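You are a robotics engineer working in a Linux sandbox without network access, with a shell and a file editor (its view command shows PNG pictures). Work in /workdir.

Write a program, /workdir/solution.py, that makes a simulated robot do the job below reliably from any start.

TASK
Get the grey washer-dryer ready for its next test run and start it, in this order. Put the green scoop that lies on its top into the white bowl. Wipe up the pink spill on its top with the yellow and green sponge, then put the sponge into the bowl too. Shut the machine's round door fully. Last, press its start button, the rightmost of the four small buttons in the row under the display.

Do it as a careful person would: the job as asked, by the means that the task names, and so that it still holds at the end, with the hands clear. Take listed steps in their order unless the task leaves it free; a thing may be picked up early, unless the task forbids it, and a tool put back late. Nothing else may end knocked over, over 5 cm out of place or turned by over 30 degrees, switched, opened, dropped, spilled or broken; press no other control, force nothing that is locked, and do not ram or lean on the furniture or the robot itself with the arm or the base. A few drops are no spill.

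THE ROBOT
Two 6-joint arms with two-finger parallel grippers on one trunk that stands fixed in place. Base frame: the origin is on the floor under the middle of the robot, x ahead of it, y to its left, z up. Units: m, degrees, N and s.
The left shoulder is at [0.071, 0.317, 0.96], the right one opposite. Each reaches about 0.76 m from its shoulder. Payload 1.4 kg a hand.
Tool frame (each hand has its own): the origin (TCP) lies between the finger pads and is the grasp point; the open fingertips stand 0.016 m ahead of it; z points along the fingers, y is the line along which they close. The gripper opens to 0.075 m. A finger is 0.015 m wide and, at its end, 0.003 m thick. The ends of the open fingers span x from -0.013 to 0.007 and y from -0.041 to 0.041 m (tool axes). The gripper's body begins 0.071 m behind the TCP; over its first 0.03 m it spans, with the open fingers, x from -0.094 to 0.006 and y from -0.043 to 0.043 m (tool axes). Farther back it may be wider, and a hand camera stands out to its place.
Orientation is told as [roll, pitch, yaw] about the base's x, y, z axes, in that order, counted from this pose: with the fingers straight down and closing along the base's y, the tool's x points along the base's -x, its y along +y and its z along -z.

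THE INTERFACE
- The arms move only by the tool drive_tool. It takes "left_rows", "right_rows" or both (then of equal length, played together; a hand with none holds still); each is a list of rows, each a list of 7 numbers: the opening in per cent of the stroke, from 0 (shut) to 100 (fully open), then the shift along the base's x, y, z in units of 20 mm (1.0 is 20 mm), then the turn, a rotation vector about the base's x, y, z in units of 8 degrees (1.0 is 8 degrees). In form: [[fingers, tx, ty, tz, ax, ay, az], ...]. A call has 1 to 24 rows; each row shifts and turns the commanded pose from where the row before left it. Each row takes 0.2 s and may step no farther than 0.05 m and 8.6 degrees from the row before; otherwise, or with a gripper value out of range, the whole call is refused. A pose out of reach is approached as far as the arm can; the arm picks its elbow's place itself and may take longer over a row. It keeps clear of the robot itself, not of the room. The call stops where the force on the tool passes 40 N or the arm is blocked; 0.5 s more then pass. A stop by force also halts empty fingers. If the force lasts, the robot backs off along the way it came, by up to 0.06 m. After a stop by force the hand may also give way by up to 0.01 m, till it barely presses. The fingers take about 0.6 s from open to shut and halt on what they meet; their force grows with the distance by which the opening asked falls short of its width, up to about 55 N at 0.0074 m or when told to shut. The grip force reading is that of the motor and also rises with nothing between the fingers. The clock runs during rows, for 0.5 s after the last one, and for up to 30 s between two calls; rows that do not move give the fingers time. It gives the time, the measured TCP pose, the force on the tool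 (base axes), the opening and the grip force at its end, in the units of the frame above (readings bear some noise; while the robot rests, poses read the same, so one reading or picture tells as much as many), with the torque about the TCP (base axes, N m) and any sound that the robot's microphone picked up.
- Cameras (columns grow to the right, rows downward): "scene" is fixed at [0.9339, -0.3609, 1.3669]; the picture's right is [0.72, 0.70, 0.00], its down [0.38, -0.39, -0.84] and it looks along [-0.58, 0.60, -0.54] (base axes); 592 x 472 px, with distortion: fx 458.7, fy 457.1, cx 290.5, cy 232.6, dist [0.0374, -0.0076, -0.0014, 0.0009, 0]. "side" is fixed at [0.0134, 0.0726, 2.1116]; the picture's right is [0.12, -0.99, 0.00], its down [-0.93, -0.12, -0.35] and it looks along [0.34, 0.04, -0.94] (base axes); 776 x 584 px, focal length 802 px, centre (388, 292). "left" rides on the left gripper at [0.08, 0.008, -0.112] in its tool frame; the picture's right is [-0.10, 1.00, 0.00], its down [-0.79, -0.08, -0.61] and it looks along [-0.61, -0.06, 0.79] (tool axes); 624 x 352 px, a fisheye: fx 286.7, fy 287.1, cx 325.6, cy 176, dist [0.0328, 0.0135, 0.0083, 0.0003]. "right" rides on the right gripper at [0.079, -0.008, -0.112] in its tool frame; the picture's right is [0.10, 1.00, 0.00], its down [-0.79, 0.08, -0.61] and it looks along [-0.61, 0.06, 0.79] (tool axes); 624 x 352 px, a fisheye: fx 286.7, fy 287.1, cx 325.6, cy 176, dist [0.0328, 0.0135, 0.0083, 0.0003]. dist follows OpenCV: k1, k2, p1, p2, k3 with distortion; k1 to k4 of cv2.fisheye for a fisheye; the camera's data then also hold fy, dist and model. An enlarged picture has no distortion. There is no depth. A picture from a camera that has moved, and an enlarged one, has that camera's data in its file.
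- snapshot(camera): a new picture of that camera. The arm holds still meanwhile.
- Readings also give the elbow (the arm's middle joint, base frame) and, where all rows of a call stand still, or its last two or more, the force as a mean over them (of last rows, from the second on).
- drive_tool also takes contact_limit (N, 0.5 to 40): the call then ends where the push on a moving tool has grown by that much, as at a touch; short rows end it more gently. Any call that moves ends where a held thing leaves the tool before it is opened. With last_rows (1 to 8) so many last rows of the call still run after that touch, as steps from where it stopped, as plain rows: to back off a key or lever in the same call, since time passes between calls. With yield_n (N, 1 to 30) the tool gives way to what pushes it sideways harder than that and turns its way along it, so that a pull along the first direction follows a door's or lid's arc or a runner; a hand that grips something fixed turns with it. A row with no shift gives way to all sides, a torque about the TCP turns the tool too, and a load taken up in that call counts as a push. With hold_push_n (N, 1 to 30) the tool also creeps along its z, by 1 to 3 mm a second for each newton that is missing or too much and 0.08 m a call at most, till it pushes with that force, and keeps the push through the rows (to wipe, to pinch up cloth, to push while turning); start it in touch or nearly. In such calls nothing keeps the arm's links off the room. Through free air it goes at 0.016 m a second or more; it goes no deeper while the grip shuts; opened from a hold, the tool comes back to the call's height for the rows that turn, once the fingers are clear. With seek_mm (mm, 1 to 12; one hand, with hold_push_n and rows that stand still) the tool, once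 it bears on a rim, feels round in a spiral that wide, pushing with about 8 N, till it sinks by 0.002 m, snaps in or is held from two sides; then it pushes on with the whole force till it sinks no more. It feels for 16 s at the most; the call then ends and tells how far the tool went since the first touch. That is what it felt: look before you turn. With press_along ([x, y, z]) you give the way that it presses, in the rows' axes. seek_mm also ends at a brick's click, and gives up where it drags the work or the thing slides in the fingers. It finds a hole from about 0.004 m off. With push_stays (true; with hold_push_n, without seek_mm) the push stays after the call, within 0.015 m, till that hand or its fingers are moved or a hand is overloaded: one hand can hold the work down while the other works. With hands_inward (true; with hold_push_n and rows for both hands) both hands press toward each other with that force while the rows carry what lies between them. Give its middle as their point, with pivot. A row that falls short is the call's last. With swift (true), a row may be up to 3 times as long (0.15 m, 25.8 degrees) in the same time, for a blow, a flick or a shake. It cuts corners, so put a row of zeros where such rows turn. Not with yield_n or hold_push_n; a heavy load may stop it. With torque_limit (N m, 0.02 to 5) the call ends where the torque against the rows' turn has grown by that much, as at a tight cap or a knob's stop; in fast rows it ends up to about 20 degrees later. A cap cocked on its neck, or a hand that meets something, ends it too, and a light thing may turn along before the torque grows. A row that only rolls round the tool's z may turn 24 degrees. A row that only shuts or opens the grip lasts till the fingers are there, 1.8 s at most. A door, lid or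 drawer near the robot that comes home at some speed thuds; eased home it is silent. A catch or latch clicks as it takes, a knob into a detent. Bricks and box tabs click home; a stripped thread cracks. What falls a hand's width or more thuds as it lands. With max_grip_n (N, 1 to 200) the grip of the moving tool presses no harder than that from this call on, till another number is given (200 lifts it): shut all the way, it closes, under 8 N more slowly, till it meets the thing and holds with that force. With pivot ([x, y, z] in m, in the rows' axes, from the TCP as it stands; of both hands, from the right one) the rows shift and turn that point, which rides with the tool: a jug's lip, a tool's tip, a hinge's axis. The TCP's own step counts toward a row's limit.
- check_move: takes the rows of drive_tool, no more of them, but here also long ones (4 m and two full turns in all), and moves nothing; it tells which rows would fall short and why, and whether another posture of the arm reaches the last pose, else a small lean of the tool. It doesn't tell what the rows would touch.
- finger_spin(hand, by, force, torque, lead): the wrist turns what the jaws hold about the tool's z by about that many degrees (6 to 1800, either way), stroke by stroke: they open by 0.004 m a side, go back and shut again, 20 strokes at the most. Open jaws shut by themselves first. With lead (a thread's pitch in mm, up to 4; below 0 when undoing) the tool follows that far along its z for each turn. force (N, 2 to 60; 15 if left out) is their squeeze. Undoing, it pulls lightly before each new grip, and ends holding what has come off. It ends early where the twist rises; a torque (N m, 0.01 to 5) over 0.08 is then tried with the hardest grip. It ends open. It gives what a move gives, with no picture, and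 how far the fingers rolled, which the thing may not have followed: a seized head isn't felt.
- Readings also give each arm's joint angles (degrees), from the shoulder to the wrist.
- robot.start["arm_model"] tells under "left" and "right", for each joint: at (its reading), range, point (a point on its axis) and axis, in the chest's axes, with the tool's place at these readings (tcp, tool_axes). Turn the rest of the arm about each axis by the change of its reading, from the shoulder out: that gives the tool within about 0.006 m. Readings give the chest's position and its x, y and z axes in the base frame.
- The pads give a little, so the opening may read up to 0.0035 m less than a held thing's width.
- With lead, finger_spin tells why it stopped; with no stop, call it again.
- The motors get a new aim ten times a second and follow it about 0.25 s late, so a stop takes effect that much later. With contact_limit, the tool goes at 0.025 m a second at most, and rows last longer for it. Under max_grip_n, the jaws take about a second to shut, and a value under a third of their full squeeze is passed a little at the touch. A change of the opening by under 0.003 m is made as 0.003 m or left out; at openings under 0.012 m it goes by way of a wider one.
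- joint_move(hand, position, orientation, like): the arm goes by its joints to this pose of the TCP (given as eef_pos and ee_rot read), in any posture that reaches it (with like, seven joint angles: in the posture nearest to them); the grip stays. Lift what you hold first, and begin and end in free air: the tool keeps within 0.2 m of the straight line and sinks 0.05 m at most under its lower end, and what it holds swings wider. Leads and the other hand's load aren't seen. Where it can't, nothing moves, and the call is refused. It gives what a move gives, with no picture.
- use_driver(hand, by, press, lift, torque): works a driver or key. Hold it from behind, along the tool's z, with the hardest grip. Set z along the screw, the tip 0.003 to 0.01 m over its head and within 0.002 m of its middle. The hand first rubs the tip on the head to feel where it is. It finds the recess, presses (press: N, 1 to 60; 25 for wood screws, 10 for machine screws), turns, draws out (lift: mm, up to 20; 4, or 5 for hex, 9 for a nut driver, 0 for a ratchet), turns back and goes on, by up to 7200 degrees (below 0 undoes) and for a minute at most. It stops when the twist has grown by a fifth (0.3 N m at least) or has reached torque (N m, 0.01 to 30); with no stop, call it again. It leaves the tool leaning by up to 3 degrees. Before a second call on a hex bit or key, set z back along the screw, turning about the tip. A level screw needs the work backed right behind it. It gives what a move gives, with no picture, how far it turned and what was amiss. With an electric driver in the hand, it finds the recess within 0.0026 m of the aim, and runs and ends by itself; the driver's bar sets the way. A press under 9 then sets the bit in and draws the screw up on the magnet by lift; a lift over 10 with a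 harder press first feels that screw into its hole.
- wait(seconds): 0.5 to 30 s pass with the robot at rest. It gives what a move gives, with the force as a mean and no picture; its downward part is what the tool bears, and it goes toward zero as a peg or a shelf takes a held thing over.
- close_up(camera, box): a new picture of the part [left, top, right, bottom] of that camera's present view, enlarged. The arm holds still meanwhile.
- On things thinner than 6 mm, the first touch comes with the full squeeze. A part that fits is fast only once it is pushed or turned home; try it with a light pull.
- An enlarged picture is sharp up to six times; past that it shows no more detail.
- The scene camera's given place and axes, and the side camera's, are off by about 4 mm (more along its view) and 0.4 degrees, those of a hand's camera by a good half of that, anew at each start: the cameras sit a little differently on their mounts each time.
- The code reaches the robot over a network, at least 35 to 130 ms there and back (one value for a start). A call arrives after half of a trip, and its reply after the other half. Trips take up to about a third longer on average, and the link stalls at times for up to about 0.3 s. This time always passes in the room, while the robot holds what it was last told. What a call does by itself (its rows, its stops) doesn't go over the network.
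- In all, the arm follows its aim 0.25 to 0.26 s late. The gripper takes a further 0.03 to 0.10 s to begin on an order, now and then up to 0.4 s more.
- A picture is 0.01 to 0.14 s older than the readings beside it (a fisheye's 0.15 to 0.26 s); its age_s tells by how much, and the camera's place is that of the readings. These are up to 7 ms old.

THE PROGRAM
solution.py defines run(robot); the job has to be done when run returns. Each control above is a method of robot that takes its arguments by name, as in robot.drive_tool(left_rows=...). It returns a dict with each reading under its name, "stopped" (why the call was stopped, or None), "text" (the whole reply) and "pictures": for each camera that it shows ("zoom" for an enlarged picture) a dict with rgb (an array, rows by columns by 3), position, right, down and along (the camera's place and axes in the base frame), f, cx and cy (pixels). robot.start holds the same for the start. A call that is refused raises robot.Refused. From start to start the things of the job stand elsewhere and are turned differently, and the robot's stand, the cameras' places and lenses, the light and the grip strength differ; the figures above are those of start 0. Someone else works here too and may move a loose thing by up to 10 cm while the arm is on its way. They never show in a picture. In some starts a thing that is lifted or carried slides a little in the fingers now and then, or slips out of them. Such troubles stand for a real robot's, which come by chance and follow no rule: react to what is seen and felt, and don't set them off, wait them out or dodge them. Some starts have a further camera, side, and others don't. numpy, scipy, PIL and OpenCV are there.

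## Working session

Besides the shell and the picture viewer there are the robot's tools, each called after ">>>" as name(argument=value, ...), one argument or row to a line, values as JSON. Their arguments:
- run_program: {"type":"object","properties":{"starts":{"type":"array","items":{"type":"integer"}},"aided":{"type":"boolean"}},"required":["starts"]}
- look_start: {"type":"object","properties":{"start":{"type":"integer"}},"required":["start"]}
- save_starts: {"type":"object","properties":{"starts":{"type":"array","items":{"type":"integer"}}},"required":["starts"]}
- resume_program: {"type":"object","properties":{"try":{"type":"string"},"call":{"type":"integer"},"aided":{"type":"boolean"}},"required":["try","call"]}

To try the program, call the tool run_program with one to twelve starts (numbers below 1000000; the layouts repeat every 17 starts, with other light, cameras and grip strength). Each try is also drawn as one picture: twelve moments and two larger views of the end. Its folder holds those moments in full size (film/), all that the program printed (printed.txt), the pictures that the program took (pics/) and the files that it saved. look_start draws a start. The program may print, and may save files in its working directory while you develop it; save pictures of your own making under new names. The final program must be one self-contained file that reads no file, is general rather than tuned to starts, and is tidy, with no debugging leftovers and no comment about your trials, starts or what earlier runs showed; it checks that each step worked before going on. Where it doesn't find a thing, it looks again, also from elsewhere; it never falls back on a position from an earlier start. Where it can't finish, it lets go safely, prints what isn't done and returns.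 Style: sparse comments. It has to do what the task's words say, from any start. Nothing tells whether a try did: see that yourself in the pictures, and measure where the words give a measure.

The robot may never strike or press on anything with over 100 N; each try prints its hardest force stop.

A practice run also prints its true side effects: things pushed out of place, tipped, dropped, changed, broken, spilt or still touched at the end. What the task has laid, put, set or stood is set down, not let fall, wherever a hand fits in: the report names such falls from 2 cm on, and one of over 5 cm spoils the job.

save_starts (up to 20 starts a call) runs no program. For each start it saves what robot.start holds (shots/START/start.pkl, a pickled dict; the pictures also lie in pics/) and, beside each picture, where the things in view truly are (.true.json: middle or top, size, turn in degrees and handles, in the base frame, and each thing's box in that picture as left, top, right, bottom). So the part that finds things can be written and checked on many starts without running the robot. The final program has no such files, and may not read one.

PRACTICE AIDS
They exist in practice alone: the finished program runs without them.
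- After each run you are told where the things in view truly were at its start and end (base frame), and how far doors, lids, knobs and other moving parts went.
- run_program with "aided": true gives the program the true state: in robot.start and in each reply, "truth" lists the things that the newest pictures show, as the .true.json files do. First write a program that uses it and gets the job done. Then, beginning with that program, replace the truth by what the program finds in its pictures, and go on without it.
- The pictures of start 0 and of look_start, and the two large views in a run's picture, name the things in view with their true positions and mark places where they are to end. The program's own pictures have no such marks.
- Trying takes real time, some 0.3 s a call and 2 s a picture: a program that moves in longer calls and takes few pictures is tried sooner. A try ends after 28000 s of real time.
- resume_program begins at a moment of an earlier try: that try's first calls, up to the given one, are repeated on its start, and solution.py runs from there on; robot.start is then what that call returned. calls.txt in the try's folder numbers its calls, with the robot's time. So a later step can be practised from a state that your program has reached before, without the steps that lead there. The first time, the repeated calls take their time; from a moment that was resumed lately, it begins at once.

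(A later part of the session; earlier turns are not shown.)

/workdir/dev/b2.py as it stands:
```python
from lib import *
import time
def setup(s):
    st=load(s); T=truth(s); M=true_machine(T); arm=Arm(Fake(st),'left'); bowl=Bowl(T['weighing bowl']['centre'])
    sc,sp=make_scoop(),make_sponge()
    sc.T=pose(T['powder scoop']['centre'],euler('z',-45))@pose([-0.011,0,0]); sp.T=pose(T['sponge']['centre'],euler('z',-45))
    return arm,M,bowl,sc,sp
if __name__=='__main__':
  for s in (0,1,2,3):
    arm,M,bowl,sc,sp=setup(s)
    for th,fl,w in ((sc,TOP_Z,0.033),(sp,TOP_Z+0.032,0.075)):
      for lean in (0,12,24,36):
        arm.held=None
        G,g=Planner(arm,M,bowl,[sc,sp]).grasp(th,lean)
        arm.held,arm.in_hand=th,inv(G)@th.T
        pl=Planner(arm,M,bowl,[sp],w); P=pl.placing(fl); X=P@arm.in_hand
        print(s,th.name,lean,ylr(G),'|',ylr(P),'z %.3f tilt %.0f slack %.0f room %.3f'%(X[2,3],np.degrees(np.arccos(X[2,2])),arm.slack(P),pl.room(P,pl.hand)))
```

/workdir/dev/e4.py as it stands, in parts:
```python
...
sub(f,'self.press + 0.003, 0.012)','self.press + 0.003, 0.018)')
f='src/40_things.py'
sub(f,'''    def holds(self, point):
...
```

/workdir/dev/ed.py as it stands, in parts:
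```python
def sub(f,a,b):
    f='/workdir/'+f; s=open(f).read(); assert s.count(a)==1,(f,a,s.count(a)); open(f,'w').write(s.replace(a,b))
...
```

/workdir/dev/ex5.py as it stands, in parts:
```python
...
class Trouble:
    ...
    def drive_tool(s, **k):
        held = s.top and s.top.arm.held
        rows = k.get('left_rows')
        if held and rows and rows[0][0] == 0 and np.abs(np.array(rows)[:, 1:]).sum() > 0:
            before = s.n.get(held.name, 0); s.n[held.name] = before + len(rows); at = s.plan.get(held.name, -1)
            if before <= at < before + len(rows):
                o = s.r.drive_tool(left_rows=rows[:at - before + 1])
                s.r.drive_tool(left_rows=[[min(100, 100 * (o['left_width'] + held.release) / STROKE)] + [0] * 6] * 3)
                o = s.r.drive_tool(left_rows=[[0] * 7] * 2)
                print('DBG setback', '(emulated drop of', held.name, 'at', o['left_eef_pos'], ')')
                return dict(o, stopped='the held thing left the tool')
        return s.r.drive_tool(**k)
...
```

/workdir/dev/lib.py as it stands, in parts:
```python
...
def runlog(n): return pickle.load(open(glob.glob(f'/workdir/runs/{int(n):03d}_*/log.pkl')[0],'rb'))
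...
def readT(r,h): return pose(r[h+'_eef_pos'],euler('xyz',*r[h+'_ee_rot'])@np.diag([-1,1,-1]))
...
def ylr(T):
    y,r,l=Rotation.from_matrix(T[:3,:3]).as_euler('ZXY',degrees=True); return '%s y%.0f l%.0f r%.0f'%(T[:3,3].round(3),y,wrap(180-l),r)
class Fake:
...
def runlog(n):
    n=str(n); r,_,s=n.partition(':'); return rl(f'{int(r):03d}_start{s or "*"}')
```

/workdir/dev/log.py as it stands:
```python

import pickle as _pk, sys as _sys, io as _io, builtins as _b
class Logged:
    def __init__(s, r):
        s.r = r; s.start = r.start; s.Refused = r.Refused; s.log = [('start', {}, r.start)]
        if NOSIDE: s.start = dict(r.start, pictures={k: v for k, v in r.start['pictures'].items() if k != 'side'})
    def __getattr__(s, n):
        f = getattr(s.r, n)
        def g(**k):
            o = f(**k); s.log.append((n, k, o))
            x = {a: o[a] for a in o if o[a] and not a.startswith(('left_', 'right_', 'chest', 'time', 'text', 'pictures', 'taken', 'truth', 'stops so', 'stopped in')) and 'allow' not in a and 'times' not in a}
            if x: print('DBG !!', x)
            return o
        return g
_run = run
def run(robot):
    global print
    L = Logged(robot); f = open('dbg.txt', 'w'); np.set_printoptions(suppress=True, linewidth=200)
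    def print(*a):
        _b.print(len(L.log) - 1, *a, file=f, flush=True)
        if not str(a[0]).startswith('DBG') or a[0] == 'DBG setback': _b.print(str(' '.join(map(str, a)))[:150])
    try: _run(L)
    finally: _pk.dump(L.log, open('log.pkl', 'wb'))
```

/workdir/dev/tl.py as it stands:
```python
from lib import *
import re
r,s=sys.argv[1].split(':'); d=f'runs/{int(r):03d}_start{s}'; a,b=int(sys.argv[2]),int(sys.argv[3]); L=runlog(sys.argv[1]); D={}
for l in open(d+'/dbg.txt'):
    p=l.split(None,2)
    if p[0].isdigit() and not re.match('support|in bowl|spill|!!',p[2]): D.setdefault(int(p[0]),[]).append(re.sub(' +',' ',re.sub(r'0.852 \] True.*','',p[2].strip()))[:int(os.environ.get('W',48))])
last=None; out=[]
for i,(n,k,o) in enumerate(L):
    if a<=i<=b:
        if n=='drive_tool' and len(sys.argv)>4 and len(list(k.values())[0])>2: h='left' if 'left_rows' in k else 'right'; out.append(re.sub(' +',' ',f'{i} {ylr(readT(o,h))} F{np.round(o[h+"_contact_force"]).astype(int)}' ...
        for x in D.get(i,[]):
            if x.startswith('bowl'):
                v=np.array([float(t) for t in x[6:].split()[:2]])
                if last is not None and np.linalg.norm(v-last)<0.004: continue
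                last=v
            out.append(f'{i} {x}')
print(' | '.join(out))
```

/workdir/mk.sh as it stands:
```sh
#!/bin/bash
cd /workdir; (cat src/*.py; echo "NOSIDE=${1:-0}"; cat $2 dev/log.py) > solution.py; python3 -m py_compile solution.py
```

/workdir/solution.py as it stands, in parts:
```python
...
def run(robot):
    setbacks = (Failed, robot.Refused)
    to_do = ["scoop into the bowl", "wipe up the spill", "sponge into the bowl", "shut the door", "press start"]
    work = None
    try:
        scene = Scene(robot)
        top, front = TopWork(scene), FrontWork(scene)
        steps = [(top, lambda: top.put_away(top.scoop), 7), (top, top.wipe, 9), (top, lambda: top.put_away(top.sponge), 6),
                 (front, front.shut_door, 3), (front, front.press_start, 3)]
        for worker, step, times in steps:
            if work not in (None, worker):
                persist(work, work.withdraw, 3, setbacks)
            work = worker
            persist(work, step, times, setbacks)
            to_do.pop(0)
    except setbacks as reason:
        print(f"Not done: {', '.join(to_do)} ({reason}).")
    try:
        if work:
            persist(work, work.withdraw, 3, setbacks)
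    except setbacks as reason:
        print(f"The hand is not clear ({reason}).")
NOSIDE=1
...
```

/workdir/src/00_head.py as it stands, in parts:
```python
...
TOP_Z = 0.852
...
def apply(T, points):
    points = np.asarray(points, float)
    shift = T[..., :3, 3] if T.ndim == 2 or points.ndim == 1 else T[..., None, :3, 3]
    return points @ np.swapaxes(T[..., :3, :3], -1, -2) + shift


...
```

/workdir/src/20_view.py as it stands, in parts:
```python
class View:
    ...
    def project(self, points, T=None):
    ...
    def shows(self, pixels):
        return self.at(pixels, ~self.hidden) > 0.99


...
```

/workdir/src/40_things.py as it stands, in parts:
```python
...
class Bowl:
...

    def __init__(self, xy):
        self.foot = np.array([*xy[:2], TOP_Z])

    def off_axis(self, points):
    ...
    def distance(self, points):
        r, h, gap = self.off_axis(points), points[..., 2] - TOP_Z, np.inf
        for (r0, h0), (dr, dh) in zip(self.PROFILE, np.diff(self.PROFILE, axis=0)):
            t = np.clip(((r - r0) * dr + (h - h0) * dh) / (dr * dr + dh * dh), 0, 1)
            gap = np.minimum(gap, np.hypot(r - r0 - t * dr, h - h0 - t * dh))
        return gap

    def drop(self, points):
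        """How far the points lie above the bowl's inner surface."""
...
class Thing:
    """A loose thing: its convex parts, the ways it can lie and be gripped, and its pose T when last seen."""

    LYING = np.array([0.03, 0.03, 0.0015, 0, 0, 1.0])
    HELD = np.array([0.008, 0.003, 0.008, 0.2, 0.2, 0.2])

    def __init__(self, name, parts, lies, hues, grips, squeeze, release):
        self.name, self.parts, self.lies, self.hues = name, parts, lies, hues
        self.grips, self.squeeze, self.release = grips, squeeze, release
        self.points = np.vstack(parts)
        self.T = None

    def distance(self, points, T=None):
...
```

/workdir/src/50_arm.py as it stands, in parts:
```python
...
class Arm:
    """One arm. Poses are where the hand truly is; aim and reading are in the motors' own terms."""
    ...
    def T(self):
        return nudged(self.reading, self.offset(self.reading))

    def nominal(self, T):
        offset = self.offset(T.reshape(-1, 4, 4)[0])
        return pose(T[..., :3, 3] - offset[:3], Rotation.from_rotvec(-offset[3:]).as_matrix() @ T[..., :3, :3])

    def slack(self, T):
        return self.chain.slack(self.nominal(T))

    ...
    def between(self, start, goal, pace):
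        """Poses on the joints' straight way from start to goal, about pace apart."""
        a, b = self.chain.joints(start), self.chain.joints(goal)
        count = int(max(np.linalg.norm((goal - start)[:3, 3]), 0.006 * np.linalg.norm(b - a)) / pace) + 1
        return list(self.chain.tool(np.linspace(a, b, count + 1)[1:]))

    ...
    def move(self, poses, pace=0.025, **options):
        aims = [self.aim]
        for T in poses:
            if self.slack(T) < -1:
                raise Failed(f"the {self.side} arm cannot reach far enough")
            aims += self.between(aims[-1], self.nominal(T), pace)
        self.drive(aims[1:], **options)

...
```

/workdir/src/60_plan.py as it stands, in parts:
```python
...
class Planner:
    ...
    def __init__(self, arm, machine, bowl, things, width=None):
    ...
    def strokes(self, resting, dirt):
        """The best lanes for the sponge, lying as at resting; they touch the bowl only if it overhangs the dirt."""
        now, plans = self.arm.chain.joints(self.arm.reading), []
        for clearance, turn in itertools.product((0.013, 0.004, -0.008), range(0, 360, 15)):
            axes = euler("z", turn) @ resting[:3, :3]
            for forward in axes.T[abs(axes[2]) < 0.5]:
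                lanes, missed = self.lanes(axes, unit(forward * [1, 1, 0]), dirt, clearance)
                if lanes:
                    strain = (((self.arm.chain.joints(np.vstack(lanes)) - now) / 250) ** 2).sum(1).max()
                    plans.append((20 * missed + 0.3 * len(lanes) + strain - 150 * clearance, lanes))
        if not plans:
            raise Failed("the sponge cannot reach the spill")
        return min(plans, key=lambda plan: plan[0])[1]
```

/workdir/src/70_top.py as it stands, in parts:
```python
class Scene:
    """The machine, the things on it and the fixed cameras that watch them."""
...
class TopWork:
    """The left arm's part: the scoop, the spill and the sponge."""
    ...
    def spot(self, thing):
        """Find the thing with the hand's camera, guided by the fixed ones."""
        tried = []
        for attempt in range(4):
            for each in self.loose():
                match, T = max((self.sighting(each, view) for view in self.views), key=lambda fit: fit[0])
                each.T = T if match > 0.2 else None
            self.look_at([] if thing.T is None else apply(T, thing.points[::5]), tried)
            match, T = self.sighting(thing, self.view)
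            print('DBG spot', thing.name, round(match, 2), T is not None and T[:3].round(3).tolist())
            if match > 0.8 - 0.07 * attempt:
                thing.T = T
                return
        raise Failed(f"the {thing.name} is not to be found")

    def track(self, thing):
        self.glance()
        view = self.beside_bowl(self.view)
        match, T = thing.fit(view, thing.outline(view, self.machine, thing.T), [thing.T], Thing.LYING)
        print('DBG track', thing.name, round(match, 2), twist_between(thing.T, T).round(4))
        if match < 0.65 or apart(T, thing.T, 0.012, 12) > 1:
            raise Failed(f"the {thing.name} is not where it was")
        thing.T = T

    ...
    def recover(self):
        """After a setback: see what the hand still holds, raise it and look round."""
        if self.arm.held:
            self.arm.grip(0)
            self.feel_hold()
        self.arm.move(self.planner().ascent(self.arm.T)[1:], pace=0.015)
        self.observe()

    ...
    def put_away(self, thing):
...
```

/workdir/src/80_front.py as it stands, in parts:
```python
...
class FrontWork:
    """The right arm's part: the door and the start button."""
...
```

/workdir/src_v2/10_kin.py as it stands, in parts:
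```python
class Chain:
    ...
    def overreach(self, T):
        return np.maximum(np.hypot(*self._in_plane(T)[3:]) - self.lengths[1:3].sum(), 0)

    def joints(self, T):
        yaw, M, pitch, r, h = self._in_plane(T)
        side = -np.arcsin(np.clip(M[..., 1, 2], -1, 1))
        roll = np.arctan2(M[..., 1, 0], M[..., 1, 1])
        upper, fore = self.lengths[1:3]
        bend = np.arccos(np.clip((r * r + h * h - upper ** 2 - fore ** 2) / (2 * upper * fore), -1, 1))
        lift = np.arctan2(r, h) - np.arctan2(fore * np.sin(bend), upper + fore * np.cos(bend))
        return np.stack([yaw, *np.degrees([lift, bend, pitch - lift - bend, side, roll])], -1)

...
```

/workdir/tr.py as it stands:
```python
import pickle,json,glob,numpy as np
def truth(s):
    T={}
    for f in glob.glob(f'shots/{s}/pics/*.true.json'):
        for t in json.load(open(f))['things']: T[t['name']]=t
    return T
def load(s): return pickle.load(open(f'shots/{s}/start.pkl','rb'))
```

```bash
cd /workdir; grep -c "setback" runs/0{07,08,09,11}_*/dbg.txt | tr '\n' ' '; echo; grep "setback" runs/0{07,08,09,11,12,13,14}_*/dbg.txt | cut -c6-130 | sed 's/dbg.txt//; s/DBG setback//' 
```

```text
runs/007_start0/dbg.txt:0 runs/007_start1/dbg.txt:0 runs/008_start2/dbg.txt:0 runs/008_start3/dbg.txt:0 runs/008_start4/dbg.txt:0 runs/008_start5/dbg.txt:0 runs/008_start6/dbg.txt:0 runs/008_start7/dbg.txt:0 runs/009_start10/dbg.txt:1 runs/009_start11/dbg.txt:0 runs/009_start12/dbg.txt:0 runs/009_start13/dbg.txt:0 runs/009_start14/dbg.txt:0 runs/009_start16/dbg.txt:0 runs/009_start8/dbg.txt:0 runs/009_start9/dbg.txt:0 runs/011_start10/dbg.txt:1 runs/011_start12/dbg.txt:0 runs/011_start18/dbg.txt:0 runs/011_start29/dbg.txt:0 runs/011_start32/dbg.txt:0 runs/011_start46/dbg.txt:0 
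009_start10/:126  the machine did not start
011_start10/:162  the machine did not start
012_start19/:32  (emulated drop of scoop at [0.6414, 0.4037, 1.0348] )
012_start19/:32  the held thing left the tool
012_start19/:74  (emulated drop of sponge at [0.4199, 0.4555, 0.8774] )
012_start19/:74  the held thing left the tool
012_start20/:32  (emulated drop of scoop at [0.5591, 0.3435, 1.0185] )
012_start20/:32  the held thing left the tool
012_start20/:80  (emulated drop of sponge at [0.433, 0.4776, 0.8713] )
012_start20/:80  the held thing left the tool
012_start20/:119  the sponge slid in the fingers
012_start21/:24  (emulated drop of scoop at [0.6476, 0.503, 1.0542] )
012_start21/:24  the held thing left the tool
012_start21/:35  there is no way to grasp the scoop
012_start21/:43  there is no way to grasp the scoop
012_start21/:51  there is no way to grasp the scoop
012_start21/:59  there is no way to grasp the scoop
012_start21/:67  there is no way to grasp the scoop
012_start21/:75  there is no way to grasp the scoop
012_start27/:32  (emulated drop of scoop at [0.6785, 0.3755, 1.0565] )
012_start27/:32  the held thing left the tool
012_start27/:73  (emulated drop of sponge at [0.4686, 0.3252, 0.9507] )
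012_start27/:73  the held thing left the tool
012_start27/:133  the sponge slid in the fingers
012_start34/:23  (emulated drop of scoop at [0.6519, 0.4368, 0.9618] )
012_start34/:23  the held thing left the tool
012_start34/:119  (emulated drop of sponge at [0.5154, 0.423, 0.8847] )
012_start34/:119  the held thing left the tool
013_start19/:10  the scoop is not where it was
013_start19/:46  (emulated drop of scoop at [0.6334, 0.3368, 1.0344] )
013_start19/:46  the held thing left the tool
013_start19/:76  the scoop slipped out of the fingers
013_start19/:171  (emulated drop of sponge at [0.4399, 0.497, 1.0654] )
013_start19/:171  the held thing left the tool
013_start20/:38  (emulated drop of scoop at [0.5632, 0.3398, 1.0072] )
013_start20/:38  the held thing left the tool
013_start20/:104  the sponge is not where it was
013_start20/:163  (emulated drop of sponge at [0.5579, 0.3379, 1.0494] )
013_start20/:163  the held thing left the tool
013_start20/:179  the sponge is not where it was
013_start20/:193  the sponge is not where it was
013_start27/:10  the scoop is not where it was
013_start27/:52  (emulated drop of scoop at [0.666, 0.3098, 1.0043] )
013_start27/:52  the held thing left the tool
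013_start27/:143  (emulated drop of sponge at [0.5436, 0.4522, 0.883] )
013_start27/:143  the held thing left the tool
013_start27/:187  the left arm fell short
014_start19/:33  (rearranged scoop [-0.05 -0.05  0.  ] )
014_start20/:30  (rearranged scoop [-0.05 -0.03  0.  ] )
014_start21/:32  (rearranged scoop [-0.04 -0.05  0.  ] )
014_start27/:33  (rearranged scoop [-0.07 -0.03  0.  ] )
```

```bash
cd /workdir/dev; cat > t.py <<'E'
from lib import *
L=runlog('15:22'); ims=[]
for i in range(28,70):
    n,k,o=L[i]
    if n=='snapshot' and i in (29,41,45,54,58,67): ims.append(np.array(o['pictures']['left']['rgb'])); print(i)
from PIL import Image
Image.fromarray(np.vstack([np.hstack(ims[i:i+2]) for i in range(0,len(ims)-1,2)]).astype(np.uint8)).save('/workdir/pics/m.png')
E
python3 t.py
```

```text
29
41
45
54
58
67
```

View /workdir/pics/m.png

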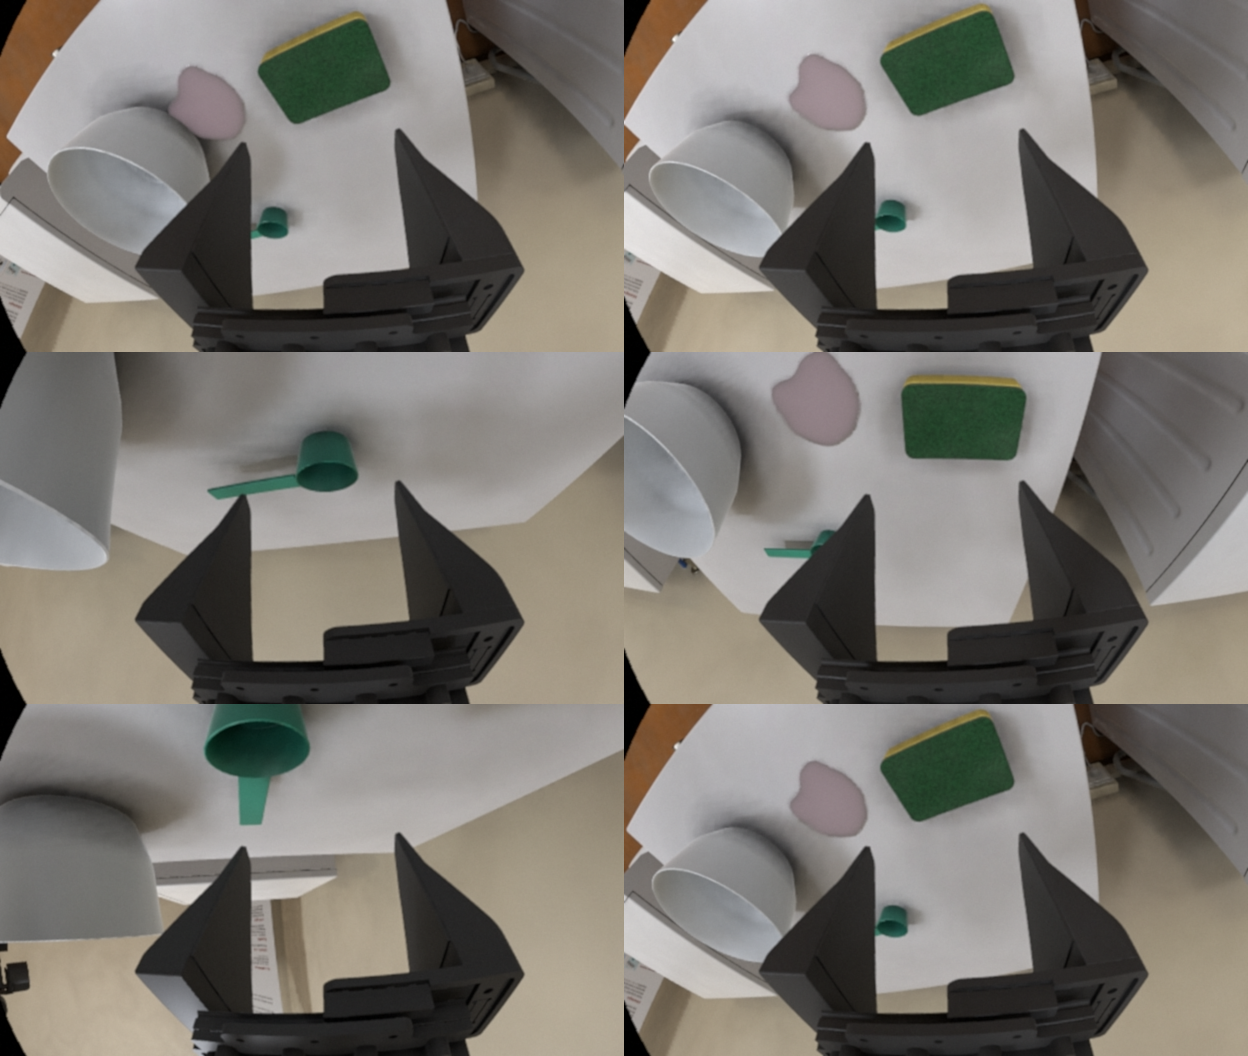

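```bash
cd /workdir/dev; cat > t.py <<'E'
from lib import *
for r,c in (('15:22',80),('15:27',73)):
    L=runlog(r); arm=Arm(Fake(L[0][2]),'left'); print(arm.chain.limits.T.round(0), L[0][2]['arm_model']['left']['range'][3])
    for i in range(c-6,c+1):
        n,k,o=L[i]
        if n=='drive_tool': print(i, ylr(readT(o,'left')), arm.chain.joints(readT(o,'left')).round(0), o['left_joint angles'])
E
python3 t.py; cd ..; python3 dev/tl.py 15:27 20 140 1 | cut -c1-5000
```

```text
[[-173.  -88.   14.  -74.  -88. -118.]
 [ 148.  118.  161.  102.   88.  118.]] [2.0, 175.0]
74 [0.582 0.503 0.92 ] y-34 l39 r2 [27. 57. 23. 77. 33. 55.] [-27.4, 57.4, 0.0, 36.6, 63.5, 57.3, -54.9]
76 [0.582 0.503 0.895] y-35 l38 r-0 [28. 60. 22. 77. 33. 56.] [-27.5, 60.4, 0.0, 36.1, 63.5, 56.6, -56.3]
77 [0.582 0.504 0.892] y-35 l38 r0 [28. 60. 23. 76. 34. 56.] [-27.7, 60.4, 0.0, 36.9, 62.6, 56.4, -56.4]
78 [0.582 0.507 0.892] y-35 l39 r0 [28. 60. 23. 76. 34. 56.] [-28.0, 60.5, 0.0, 36.5, 62.7, 56.2, -56.5]
79 [0.581 0.507 0.892] y-35 l39 r-0 [28. 60. 23. 76. 34. 56.] [-27.9, 60.5, 0.0, 36.9, 62.6, 56.2, -56.5]
80 [0.58  0.505 0.892] y-35 l39 r-1 [28. 60. 23. 77. 34. 56.] [-27.9, 60.5, 0.0, 36.5, 63.3, 56.2, -56.5]
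[[-173.  -88.   14.  -74.  -88. -118.]
 [ 148.  118.  161.  102.   88.  118.]] [2.0, 175.0]
69 [0.656 0.508 0.929] y-26 l59 r-3 [29. 65. 16. 56. 46. 34.] [-28.6, 65.2, 0.0, 30.2, 42.1, 44.3, -34.2]
70 [0.654 0.508 0.925] y-26 l59 r-4 [29. 65. 17. 56. 46. 34.] [-28.7, 65.4, 0.0, 30.7, 42.0, 44.2, -34.3]
71 [0.655 0.509 0.924] y-26 l59 r-4 [29. 66. 17. 55. 46. 34.] [-28.7, 65.3, 0.0, 31.0, 41.6, 44.2, -34.1]
72 [0.656 0.51  0.933] y-26 l59 r-3 [29. 66. 15. 57. 46. 34.] [-28.7, 65.5, 0.0, 28.9, 42.7, 44.2, -34.1]
73 [0.652 0.509 0.914] y-26 l58 r-5 [29. 66. 18. 55. 46. 34.] [-28.7, 65.8, 0.0, 31.9, 41.5, 44.2, -34.1]
24 bowl [0.6493 0.3582  | 25 [0.423 0.505 1. ] y6 l30 r2 F[1 2 1] | 26 [0.469 0.442 1.008] y5 l37 r-4 F[3 2 2] | 28 spot scoop 0.9 [[0.69, 0.723, 0.0, 0.681], [-0.7 | 29 [0.656 0.511 0.956] y-21 l62 r-7 F[4 2 2] | 30 [0.655 0.51 0.942] y-21 l61 r-8 F[-5 -2 0] | 33 track scoop 0.87 [-0.0014 -0.0001 0.0009 0. 0. 0 | 34 [0.651 0.508 0.918] y-17 l60 r-9 F[7 4 0] | 35 [0.655 0.507 0.928] y-17 l60 r-8 F[13 8 1] | 37 track scoop 0.87 [ 0.0002 -0.0011 -0.0003 0. 0.  | 38 [0.655 0.506 0.91 ] y-20 l60 r-8 F[-6 -4 0] | 39 track scoop 0.86 [-0.0069 -0.0044 -0.0012 0. 0.  | 39 setback the scoop is not where it was | 40 [0.652 0.513 1.029] y-15 l66 r-9 F[ 0 -1 -2] | 45 [0.495 0.476 1.021] y9 l27 r-6 F[6 3 1] | 47 spot scoop 0.87 [[0.703, 0.712, 0.0, 0.681], [-0 | 48 [0.657 0.509 0.949] y-20 l61 r-8 F[-5 -2 0] | 51 track scoop 0.83 [-0.0048 0.0019 0.0015 0. 0. 0. | 52 [0.65 0.506 0.916] y-19 l59 r-10 F[8 5 0] | 53 [0.652 0.509 0.931] y-19 l60 r-9 F[ 4 3 -1] | 54 track scoop 0.87 [ 0.0012 -0.0011 -0.001 0. 0. - | 55 [0.654 0.509 0.909] y-22 l59 r-9 F[-8 -5 -1] | 56 track scoop 0.86 [-0.006 -0.0062 -0.0009 0. 0. - | 56 setback the scoop is not where it was | 57 [0.65 0.514 1.03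 ] y-17 l67 r-9 F[2 3 0] | 62 [0.48 0.472 1.019] y-4 l27 r2 F[2 2 0] | 64 spot scoop 0.89 [[0.704, 0.711, 0.0, 0.68], [-0. | 65 [0.658 0.508 0.942] y-20 l59 r-4 F[-7 -4 -1] | 68 track scoop 0.85 [-0.0061 -0.0007 0.0011 0. 0. - | 69 [0.656 0.508 0.929] y-26 l59 r-3 F[-1 -1 1] | 74 track scoop 0.86 [ 0.0003 -0.0009 -0.0008 0. 0.  | 74 setback the left arm cannot reach far enough | 75 [0.645 0.513 1.031] y-22 l67 r-3 F[4 2 1] | 80 [0.478 0.473 1.015] y-4 l27 r3 F[7 4 3] | 82 spot scoop 0.86 [[0.691, 0.723, 0.0, 0.681], [-0 | 83 [0.659 0.509 0.944] y-21 l60 r-4 F[-6 -4 0] | 86 track scoop 0.86 [-0.0052 0.0032 0.0013 0. 0. 0. | 87 [0.652 0.508 0.916] y-19 l59 r-5 F[7 6 0] | 88 [0.652 0.51 0.923] y-18 l59 r-5 F[ 2 1 -2] | 92 track scoop 0.87 [ 0.0008 -0.0019 -0.0003 0. 0.  | 93 [0.655 0.51 0.906] y-21 l58 r-4 F[-7 -5 0] | 94 track scoop 0.89 [-0.0007 -0.0025 -0.0013 0. 0.  | 95 [0.658 0.507 0.891] y-27 l57 r-4 F[-11 -7 0] | 96 at [ 0.0006 0.0001 0.0005 -0.0019 -0.0023 -0.003 | 97 [0.658 0.509 0.89 ] y-28 l58 r-4 F[-5 -3 -1] | 99 [0.657 0.506 0.92 ] y-27 l60 r-2 F[10 6 1] | 99 setback stopped in row 13 (left hand): the held  | 100 [0.656 0.507 0.918] y-27 l60 r-3 F[-3 -3 -1] | 101 hold 0.0 0.08 | 101 refit 0.96 [-0.0112 -0.0005 -0.028 0.0475 0.1293 | 102 [0.65 0.507 1.027] y-20 l65 r-1 F[ 3 3 -1] | 107 [0.486 0.449 1.026] y1 l31 r-7 F[5 3 3] | 109 spot scoop 0.9 [[0.658, 0.753, 0.0, 0.673], [-0. | 110 [0.482 0.448 1.025] y2 l30 r-7 F[ 0 0 -1] | 111 [0.653 0.509 0.946] y-24 l60 r-3 F[-4 -4 0] | 114 track scoop 0.84 [-0.0055 0.0027 0.0012 0. 0. 0. | 115 [0.646 0.508 0.918] y-23 l59 r-5 F[5 1 0] | 116 [0.647 0.509 0.925] y-23 l59 r-4 F[ 6 4 -1] | 118 track scoop 0.86 [ 0. -0.0019 -0.0007 0. 0. -0.0 | 119 [0.649 0.51 0.908] y-28 l58 r-3 F[-7 -4 -1] | 121 track scoop 0.89 [-0.0007 -0.0025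 -0.0012 0. 0.  | 121 setback the left arm cannot reach far enough | 122 [0.644 0.516 1.04 ] y-23 l68 r-1 F[8 6 1] | 127 [0.476 0.475 1.02 ] y-4 l28 r3 F[4 4 2] | 129 spot scoop 0.84 [[0.66, 0.751, 0.0, 0.674], [-0. | 130 [0.651 0.509 0.943] y-23 l59 r-3 F[0 0 1] | 133 track scoop 0.85 [-0.0047 0.0022 0.0009 0. 0. 0. | 134 [0.646 0.509 0.916] y-22 l58 r-5 F[8 5 0] | 135 [0.646 0.51 0.92 ] y-22 l58 r-5 F[ 3 0 -2] | 136 [0.646 0.51 0.932] y-22 l59 r-4 F[-2 -2 -2] | 139 track scoop 0.86 [ 0.0002 -0.0022 -0.0004 0. 0.  | 140 [0.648 0.509 0.908] y-25 l58 r-4 F[-5 -4 1]
```

```bash
cd /workdir/dev; cat > t.py <<'E'
from lib import *
L=runlog('15:27'); ims=[]
for i in (27,33,37,39,94,98):
    n,k,o=L[i]
    if n=='snapshot': ims.append(np.array(o['pictures']['left']['rgb'])); print(i)
from PIL import Image
Image.fromarray(np.vstack([np.hstack(ims[i:i+2]) for i in range(0,len(ims)-1,2)]).astype(np.uint8)).save('/workdir/pics/m.png')
E
python3 t.py; grep track ../runs/015_start27/dbg.txt
```

```text
27
33
37
39
94
98
33 DBG track scoop 0.87 [-0.0014 -0.0001  0.0009  0.      0.      0.0767]
37 DBG track scoop 0.87 [ 0.0002 -0.0011 -0.0003  0.      0.     -0.039 ]
39 DBG track scoop 0.86 [-0.0069 -0.0044 -0.0012  0.      0.     -0.3742]
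51 DBG track scoop 0.83 [-0.0048  0.0019  0.0015  0.      0.      0.025 ]
54 DBG track scoop 0.87 [ 0.0012 -0.0011 -0.001   0.      0.     -0.0456]
56 DBG track scoop 0.86 [-0.006  -0.0062 -0.0009  0.      0.     -0.3626]
68 DBG track scoop 0.85 [-0.0061 -0.0007  0.0011  0.      0.     -0.0928]
74 DBG track scoop 0.86 [ 0.0003 -0.0009 -0.0008  0.      0.     -0.0876]
86 DBG track scoop 0.86 [-0.0052  0.0032  0.0013  0.      0.      0.0581]
92 DBG track scoop 0.87 [ 0.0008 -0.0019 -0.0003  0.      0.     -0.0431]
94 DBG track scoop 0.89 [-0.0007 -0.0025 -0.0013  0.      0.     -0.0935]
114 DBG track scoop 0.84 [-0.0055  0.0027  0.0012  0.      0.      0.0231]
118 DBG track scoop 0.86 [ 0.     -0.0019 -0.0007  0.      0.     -0.0819]
121 DBG track scoop 0.89 [-0.0007 -0.0025 -0.0012  0.      0.     -0.1199]
133 DBG track scoop 0.85 [-0.0047  0.0022  0.0009  0.      0.      0.0246]
139 DBG track scoop 0.86 [ 0.0002 -0.0022 -0.0004  0.      0.     -0.0567]
142 DBG track scoop 0.9 [-0.0078 -0.0051 -0.0009  0.      0.     -0.3901]
154 DBG track scoop 0.87 [-0.0106  0.0018  0.0017  0.      0.     -0.2187]
```

View /workdir/pics/m.png

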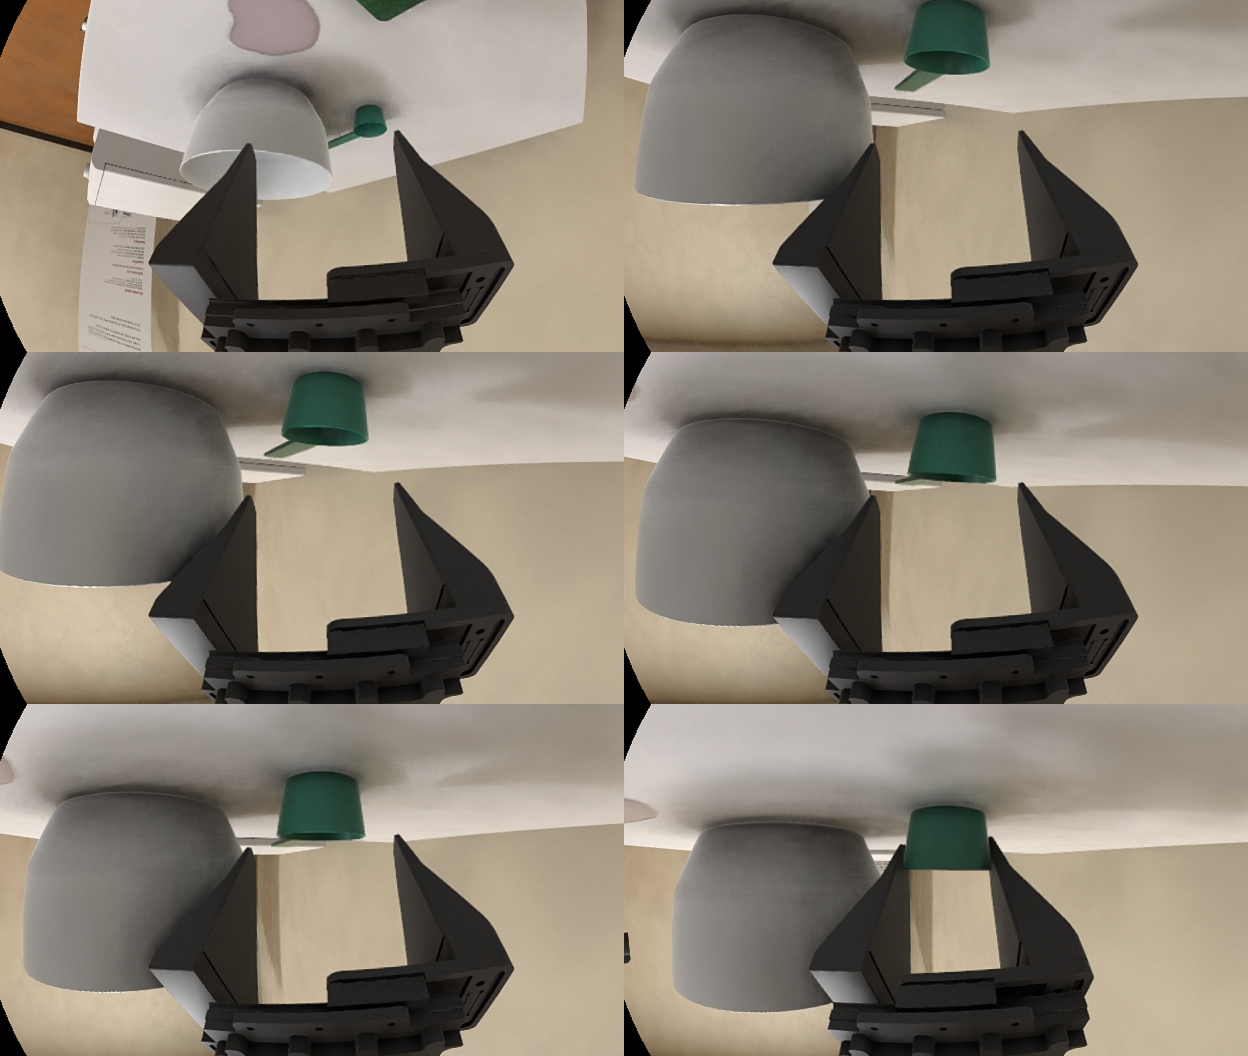

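```bash
cd /workdir/dev; cat ed.py; cat > t.py <<'E'
from ed import *
sub('70_top', "apply(T, thing.points[::5]), tried)", "apply(thing.T, thing.points[::5]), tried)")
sub('70_top', """            if match > 0.8 - 0.07 * attempt:
""", """            if T is not None and match * self.view.shows(self.view.project(apply(T, thing.points))).mean() > 0.8 - 0.1 * attempt:
""")
sub('70_top', "[thing.T], Thing.LYING)", "[thing.T], Thing.TRACKED)")
sub('40_things', """    HELD = np""", """    TRACKED = np.array([0.03, 0.03, 0.0015, 0, 0, 0.05])
    HELD = np""")
sub('10_kin', "(2 * upper * fore), -1, 1))", "(2 * upper * fore), -1, np.cos(np.radians(12))))")
sub('50_arm', """        for T in poses:
            if self.slack(T) < -1:
""", """        for T in map(self.nominal, poses):
            if self.chain.slack(T) < -3 or self.chain.overreach(T) > 0.004:
""")
sub('50_arm', "self.between(aims[-1], self.nominal(T), pace)", "self.between(aims[-1], T, pace)")
sub('40_things', """    def __init__(self, xy):
        self.foot = np.array([*xy[:2], TOP_Z])
""", """    def __init__(self, xy, solid=False):
        self.foot, self.solid = np.array([*xy[:2], TOP_Z]), solid
""")
sub('40_things', """        return gap

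    def drop""", """        return np.where((self.drop(points) > 0) & (h < self.HEIGHT), -gap, gap) if self.solid else gap

    def drop""")
sub('60_plan', """        now, plans = self.arm.chain.joints(self.arm.reading), []
""", """        now, plans = self.arm.chain.joints(self.arm.reading), []
        self.bowl = Bowl(self.bowl.foot, solid=True)
""")
E
python3 t.py; cd ..; cat dev/c1.py
```

```text
def sub(f,a,b):
    f='/workdir/'+f; s=open(f).read(); assert s.count(a)==1,(f,a,s.count(a)); open(f,'w').write(s.replace(a,b))
def span(f,a,z,b):
    f='/workdir/'+f; s=open(f).read(); i=s.index(a); j=s.index(z,i) if z else len(s); open(f,'w').write(s[:i]+b+s[j:])
from lib import *
from b2 import setup
import time, multiprocessing as mp
def trial(i):
    rnd=np.random.default_rng(i); s=i%4
    arm,M,bowl,sc,sp=setup(s)
    which=['scoop','sponge','bowl'][(i//4)%3]
    T=truth(s)
    spill=apply(M.T,SP)+np.vstack([ring(r,0,24) for r in (0.01,0.02,0.03,0.04)])
    for _ in range(200):
        a=rnd.uniform(0,7); d=rnd.uniform(0.05,0.1)*np.array([np.cos(a),np.sin(a),0]); turn=rnd.uniform(-45,45)
        if which=='bowl':
            b=Bowl(bowl.foot+d)
            if M.inset(b.foot)>0.07 and min(b.off_axis(apply(t.T,t.points)).min() for t in (sc,sp))>0.095 and b.off_axis(spill).min()>0.06: bowl=b; break
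        else:
            t=sc if which=='scoop' else sp; X=nudged(t.T,np.r_[d,0,0,np.radians(turn)]); P=apply(X,t.points)
            if M.inset(P).min()>0.005 and bowl.off_axis(P).min()>0.095: t.T=X; break
    out=f'{i} s{s} {which} {(d@M.T[:3,:3]*100)[:2].round()} t{turn:.0f}'; t0=time.time()
    try:
        things=[sc,sp]
        for th,fl,w in ((sc,TOP_Z,0.015),(sp,TOP_Z+0.028,0.041)):
            arm.held=None; arm.width=0.075
            pl=Planner(arm,M,bowl,things); G,g=pl.grasp(th); way=pl.ascent(G,0.05); r=pl.route(way[-1])
            ms=min(arm.slack(np.array(way+r)))
            out+=f' | {th.name} gap {bowl.off_axis(apply(th.T,th.points)).min()*1e3-87:.0f} w{g.width} {ylr(G)[-14:]} room {pl.room(G)*1e3:.0f} sl {ms:.0f}'
            arm.reading=G; arm.held,arm.in_hand,arm.width=th,inv(G)@th.T,w
            pl=Planner(arm,M,bowl,things); up=pl.ascent(G); out+=f' up {min(arm.slack(np.array(up))):.0f}'
            if th is sp:
                t0=time.time(); L=pl.strokes(sp.T,spill); out+=' T%.1f clr %.0f %s'%(time.time()-t0,1e3*pl.room(np.vstack(L),top=False).min(),ylr(L[0][0])[-13:]); cov=np.zeros(len(spill),bool)
                for l in L:
                    for X in l: cov|=sp.distance(spill+[0,0,.005],X@arm.in_hand)<-0.002
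                out+=f' lanes {len(L)} cov {cov.mean():.2f}'
            pl=Planner(arm,M,bowl,things,min(w+th.release,0.075)); P=pl.placing(fl); X=P@arm.in_hand; up=pl.ascent(P)
            out+=f' put z{X[2,3]:.3f} tilt {np.degrees(np.arccos(X[2,2])):.0f} room {pl.room(P,pl.hand)*1e3:.0f} sl {min(arm.slack(np.array(up))):.0f}'
            things=[sp]; arm.reading=up[-1]
    except Failed as e: out+=' FAILED '+str(e)
    return out
L=runlog('11:18'); sc=Scene(Fake(L[0][2])); v=sc.fixed['side']; pk=find_spill(v,sc.machine)[1]; c=apply(inv(sc.machine.T),sc.machine.grid(0.002)[pk]); SP=c.mean(0); print(SP,np.ptp(c,axis=0))
with mp.Pool(2) as p:
    for o in p.imap(trial,[i for i in range(int(sys.argv[1]),int(sys.argv[2])) if (i//4)%3==2 or i<4]): print(o,flush=True)Traceback (most recent call last):
  File "/workdir/dev/t.py", line 2, in <module>
    sub('70_top', "apply(T, thing.points[::5]), tried)", "apply(thing.T, thing.points[::5]), tried)")
    ~~~^^^^^^^^^^^^^^^^^^^^^^^^^^^^^^^^^^^^^^^^^^^^^^^^^^^^^^^^^^^^^^^^^^^^^^^^^^^^^^^^^^^^^^^^^^^^^^
  File "/workdir/dev/ed.py", line 2, in sub
    f='/workdir/'+f; s=open(f).read(); assert s.count(a)==1,(f,a,s.count(a)); open(f,'w').write(s.replace(a,b))
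                       ~~~~^^^
FileNotFoundError: [Errno 2] No such file or directory: '/workdir/70_top'
```

```bash
cd /workdir/dev; cat > ed.py <<'E'
def _p(f): return '/workdir/'+(f if '/' in f else f'src/{f}.py')
def sub(f,a,b):
    f=_p(f); s=open(f).read(); assert s.count(a)==1,(f,a,s.count(a)); open(f,'w').write(s.replace(a,b))
def span(f,a,z,b):
    f=_p(f); s=open(f).read(); i=s.index(a); j=s.index(z,i) if z else len(s); open(f,'w').write(s[:i]+b+s[j:])
E
python3 t.py; cd ..; time OMP_NUM_THREADS=1 python3 dev/c1.py 0 48
```

```text
[-0.0521  0.1544  0.    ] [0.074 0.066 0.   ]
0 s0 scoop [6. 7.] t37 | scoop gap 103 w0.041 877] y0 l51 r0 room 9 sl 10 up 11 put z0.875 tilt 30 room 11 sl 11 | sponge gap 166 w0.064 8] y-45 l30 r0 room 5 sl 12 up 11 T1.1 clr 19 ] y-45 l30 r0 lanes 2 cov 1.00 put z0.888 tilt 0 room 14 sl 11
1 s1 scoop [3. 6.] t-7 | scoop gap 98 w0.041 9] y-2 l54 r20 room 2 sl 6 up 6 put z0.866 tilt 24 room 11 sl 11 | sponge gap 166 w0.064 ] y-45 l33 r-0 room 5 sl 11 up 11 T0.9 clr 26 ] y-45 l33 r0 lanes 2 cov 1.00 put z0.890 tilt 2 room 11 sl 11
2 s2 scoop [-6.  3.] t28 | scoop gap 139 w0.015 77] y-0 l48 r0 room 9 sl 11 up 12 put z0.879 tilt 15 room 10 sl 11 | sponge gap 166 w0.064 8] y-45 l30 r0 room 5 sl 11 up 11 T0.8 clr 19 ] y-45 l30 r0 lanes 2 cov 1.00 put z0.888 tilt 0 room 14 sl 11
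3 s3 scoop [1. 6.] t27 | scoop gap 120 w0.015 7] y-10 l48 r0 room 9 sl 10 up 12 put z0.880 tilt 17 room 10 sl 13 | sponge gap 167 w0.064 8] y-45 l30 r0 room 5 sl 11 up 10 T0.8 clr 20 ] y-45 l30 r0 lanes 2 cov 1.00 put z0.888 tilt 0 room 14 sl 12
8 s0 bowl [9. 0.] t-10 | scoop gap 105 w0.015 7] y-28 l45 r0 room 9 sl 10 up 11 put z0.881 tilt 6 room 9 sl 10 | sponge gap 259 w0.064 8] y-45 l30 r0 room 5 sl 12 up 11 T0.9 clr 104 ] y-45 l30 r0 lanes 2 cov 1.00 put z0.901 tilt 16 room 10 sl 11
9 s1 bowl [5. 4.] t9 | scoop gap 53 w0.015  ] y-20 l51 r5 room 8 sl 11 up 11 put z0.886 tilt 25 room 8 sl 10 | sponge gap 222 w0.064 ] y-45 l33 r-0 room 5 sl 11 up 11 T0.9 clr 72 ] y-45 l33 r0 lanes 2 cov 1.00 put z0.904 tilt 21 room 10 sl 10
10 s2 bowl [2. 6.] t30 | scoop gap 16 w0.015  ] y-28 l51 r5 room 9 sl 11 up 11 put z0.876 tilt 13 room 10 sl 11 | sponge gap 195 w0.064 8] y-45 l30 r0 room 5 sl 11 up 11 T0.8 clr 20 ] y-60 l30 r0 lanes 2 cov 1.00 put z0.897 tilt 11 room 11 sl 10
11 s3 bowl [3. 5.] t39 | scoop gap 29 w0.015 8] y-37 l42 r0 room 9 sl 10 up 11 put z0.876 tilt 7 room 10 sl 11 | sponge gap 203 w0.064 8] y-45 l30 r0 room 5 sl 11 up 10 T0.8 clr 23 ] y-60 l30 r0 lanes 2 cov 1.00 put z0.888 tilt 0 room 14 sl 11
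20 s0 bowl [-7.  3.] t-34 | scoop gap 17 w0.041 ] y-37 l51 r-5 room 4 sl 10 up 10 put z0.875 tilt 29 room 12 sl 11 | sponge gap 102 w0.064 8] y-45 l30 r0 room 5 sl 12 up 11 T0.9 clr 5 ] y-15 l30 r0 lanes 3 cov 1.00 put z0.888 tilt 0 room 14 sl 11
21 s1 bowl [ 8. -0.] t19 | scoop gap 99 w0.015  ] y-20 l51 r5 room 8 sl 11 up 11 put z0.882 tilt 12 room 7 sl 10 | sponge gap 246 w0.064 ] y-45 l33 r-0 room 5 sl 11 up 11 T0.8 clr 98 ] y-45 l33 r0 lanes 2 cov 1.00 put z0.903 tilt 19 room 10 sl 11
22 s2 bowl [-6. -1.] t-37 | scoop gap 58 w0.015 ] y-20 l54 r-5 room 4 sl 11 up 11 put z0.880 tilt 24 room 11 sl 11 | sponge gap 107 w0.064 8] y-45 l30 r0 room 5 sl 11 up 11 T0.8 clr 5 ] y-30 l30 r0 lanes 3 cov 0.97 put z0.888 tilt 0 room 14 sl 11
23 s3 bowl [ 7. -5.] t-33 | scoop gap 127 w0.015 8] y-37 l42 r0 room 9 sl 10 up 11 put z0.875 tilt 6 room 10 sl 18 | sponge gap 232 w0.064 8] y-45 l30 r0 room 5 sl 11 up 10 T0.8 clr 73 ] y-60 l30 r0 lanes 2 cov 1.00 put z0.888 tilt 0 room 14 sl 11
32 s0 bowl [-4. -5.] t4 | scoop gap 96 w0.015 7] y-28 l45 r0 room 9 sl 10 up 11 put z0.877 tilt 9 room 10 sl 27 | sponge gap 123 w0.064 8] y-45 l30 r0 room 5 sl 12 up 11 T0.9 clr 6 ] y-45 l30 r0 lanes 3 cov 1.00 put z0.888 tilt 0 room 14 sl 11
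33 s1 bowl [-6. -5.] t37 | scoop gap 99 w0.015  ] y-20 l51 r5 room 8 sl 11 up 11 put z0.875 tilt 16 room 10 sl 12 | sponge gap 108 w0.064 ] y-45 l33 r-0 room 5 sl 11 up 11 T0.9 clr -4 ] y-45 l33 r0 lanes 3 cov 1.00 put z0.888 tilt 0 room 12 sl 11
34 s2 bowl [6. 7.] t-23 | scoop gap 42 w0.015  ] y-28 l51 r5 room 9 sl 11 up 11 put z0.886 tilt 15 room 8 sl 10 | sponge gap 239 w0.064 8] y-45 l30 r0 room 5 sl 11 up 11 T0.8 clr 57 ] y-60 l30 r0 lanes 2 cov 1.00 put z0.905 tilt 23 room 10 sl 10
35 s3 bowl [-7. -0.] t39 | scoop gap 46 w0.015  y-37 l54 r-10 room 9 sl 7 up 7 put z0.877 tilt 25 room 10 sl 22 | sponge gap 94 w0.064 8] y-45 l30 r0 room 5 sl 11 up 10 T0.9 clr -7 ] y-30 l30 r0 lanes 3 cov 0.97 put z0.888 tilt 0 room 14 sl 22
44 s0 bowl [2. 6.] t32 | scoop gap 13 w0.015 7] y-28 l45 r0 room 4 sl 10 up 11 put z0.876 tilt 7 room 10 sl 11 | sponge gap 189 w0.064 8] y-45 l30 r0 room 5 sl 12 up 11 T1.2 clr 32 ] y-45 l30 r0 lanes 2 cov 1.00 put z0.895 tilt 8 room 9 sl 9
45 s1 bowl [ 1. -8.] t24 | scoop gap 129 w0.015  ] y-20 l51 r5 room 8 sl 11 up 11 put z0.875 tilt 16 room 10 sl 11 | sponge gap 173 w0.064 ] y-45 l33 r-0 room 5 sl 11 up 11 T1.3 clr 31 ] y-45 l33 r0 lanes 2 cov 1.00 put z0.888 tilt 0 room 12 sl 11
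46 s2 bowl [4. 4.] t-20 | scoop gap 38 w0.015  ] y-28 l51 r5 room 9 sl 11 up 11 put z0.874 tilt 13 room 9 sl 11 | sponge gap 205 w0.064 8] y-45 l30 r0 room 5 sl 11 up 11 T1.1 clr 30 ] y-60 l30 r0 lanes 2 cov 1.00 put z0.896 tilt 10 room 11 sl 11
47 s3 bowl [ 8. -3.] t-3 | scoop gap 119 w0.015 8] y-37 l42 r0 room 9 sl 10 up 11 put z0.876 tilt 7 room 10 sl 12 | sponge gap 251 w0.064 8] y-45 l30 r0 room 5 sl 11 up 10 T0.9 clr 84 ] y-60 l30 r0 lanes 2 cov 1.00 put z0.888 tilt 0 room 14 sl 11
real	0m40.301s
user	1m15.966s
sys	0m0.453s
```

```bash
cd /workdir; cat > src/90_run.py <<'E'


def persist(work, step, times):
    for left in reversed(range(times)):
        try:
            if left < times - 1:
                work.recover()
            return step()
        except Exception as setback:
            if not left:
                raise
            print(f"Trying again: {setback}")
            print('DBG trace', not isinstance(setback, Failed) and __import__('traceback').format_exc())


def run(robot):
    to_do = ["scoop into the bowl", "wipe up the spill", "sponge into the bowl", "shut the door", "press start"]
    work = None
    try:
        scene = Scene(robot)
        top, front = TopWork(scene), FrontWork(scene)
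        steps = [(top, lambda: top.put_away(top.scoop), 7), (top, top.wipe, 9), (top, lambda: top.put_away(top.sponge), 6),
                 (front, front.shut_door, 3), (front, front.press_start, 3)]
        for worker, step, times in steps:
            if work not in (None, worker):
                persist(work, work.withdraw, 3)
            work = worker
            persist(work, step, times)
            to_do.pop(0)
    except Exception as reason:
        print(f"Not done: {', '.join(to_do)} ({reason}).")
    try:
        if work:
            persist(work, work.withdraw, 3)
    except Exception as reason:
        print(f"The hand is not clear ({reason}).")
E
./mk.sh 0
```

```text
(no output)
```

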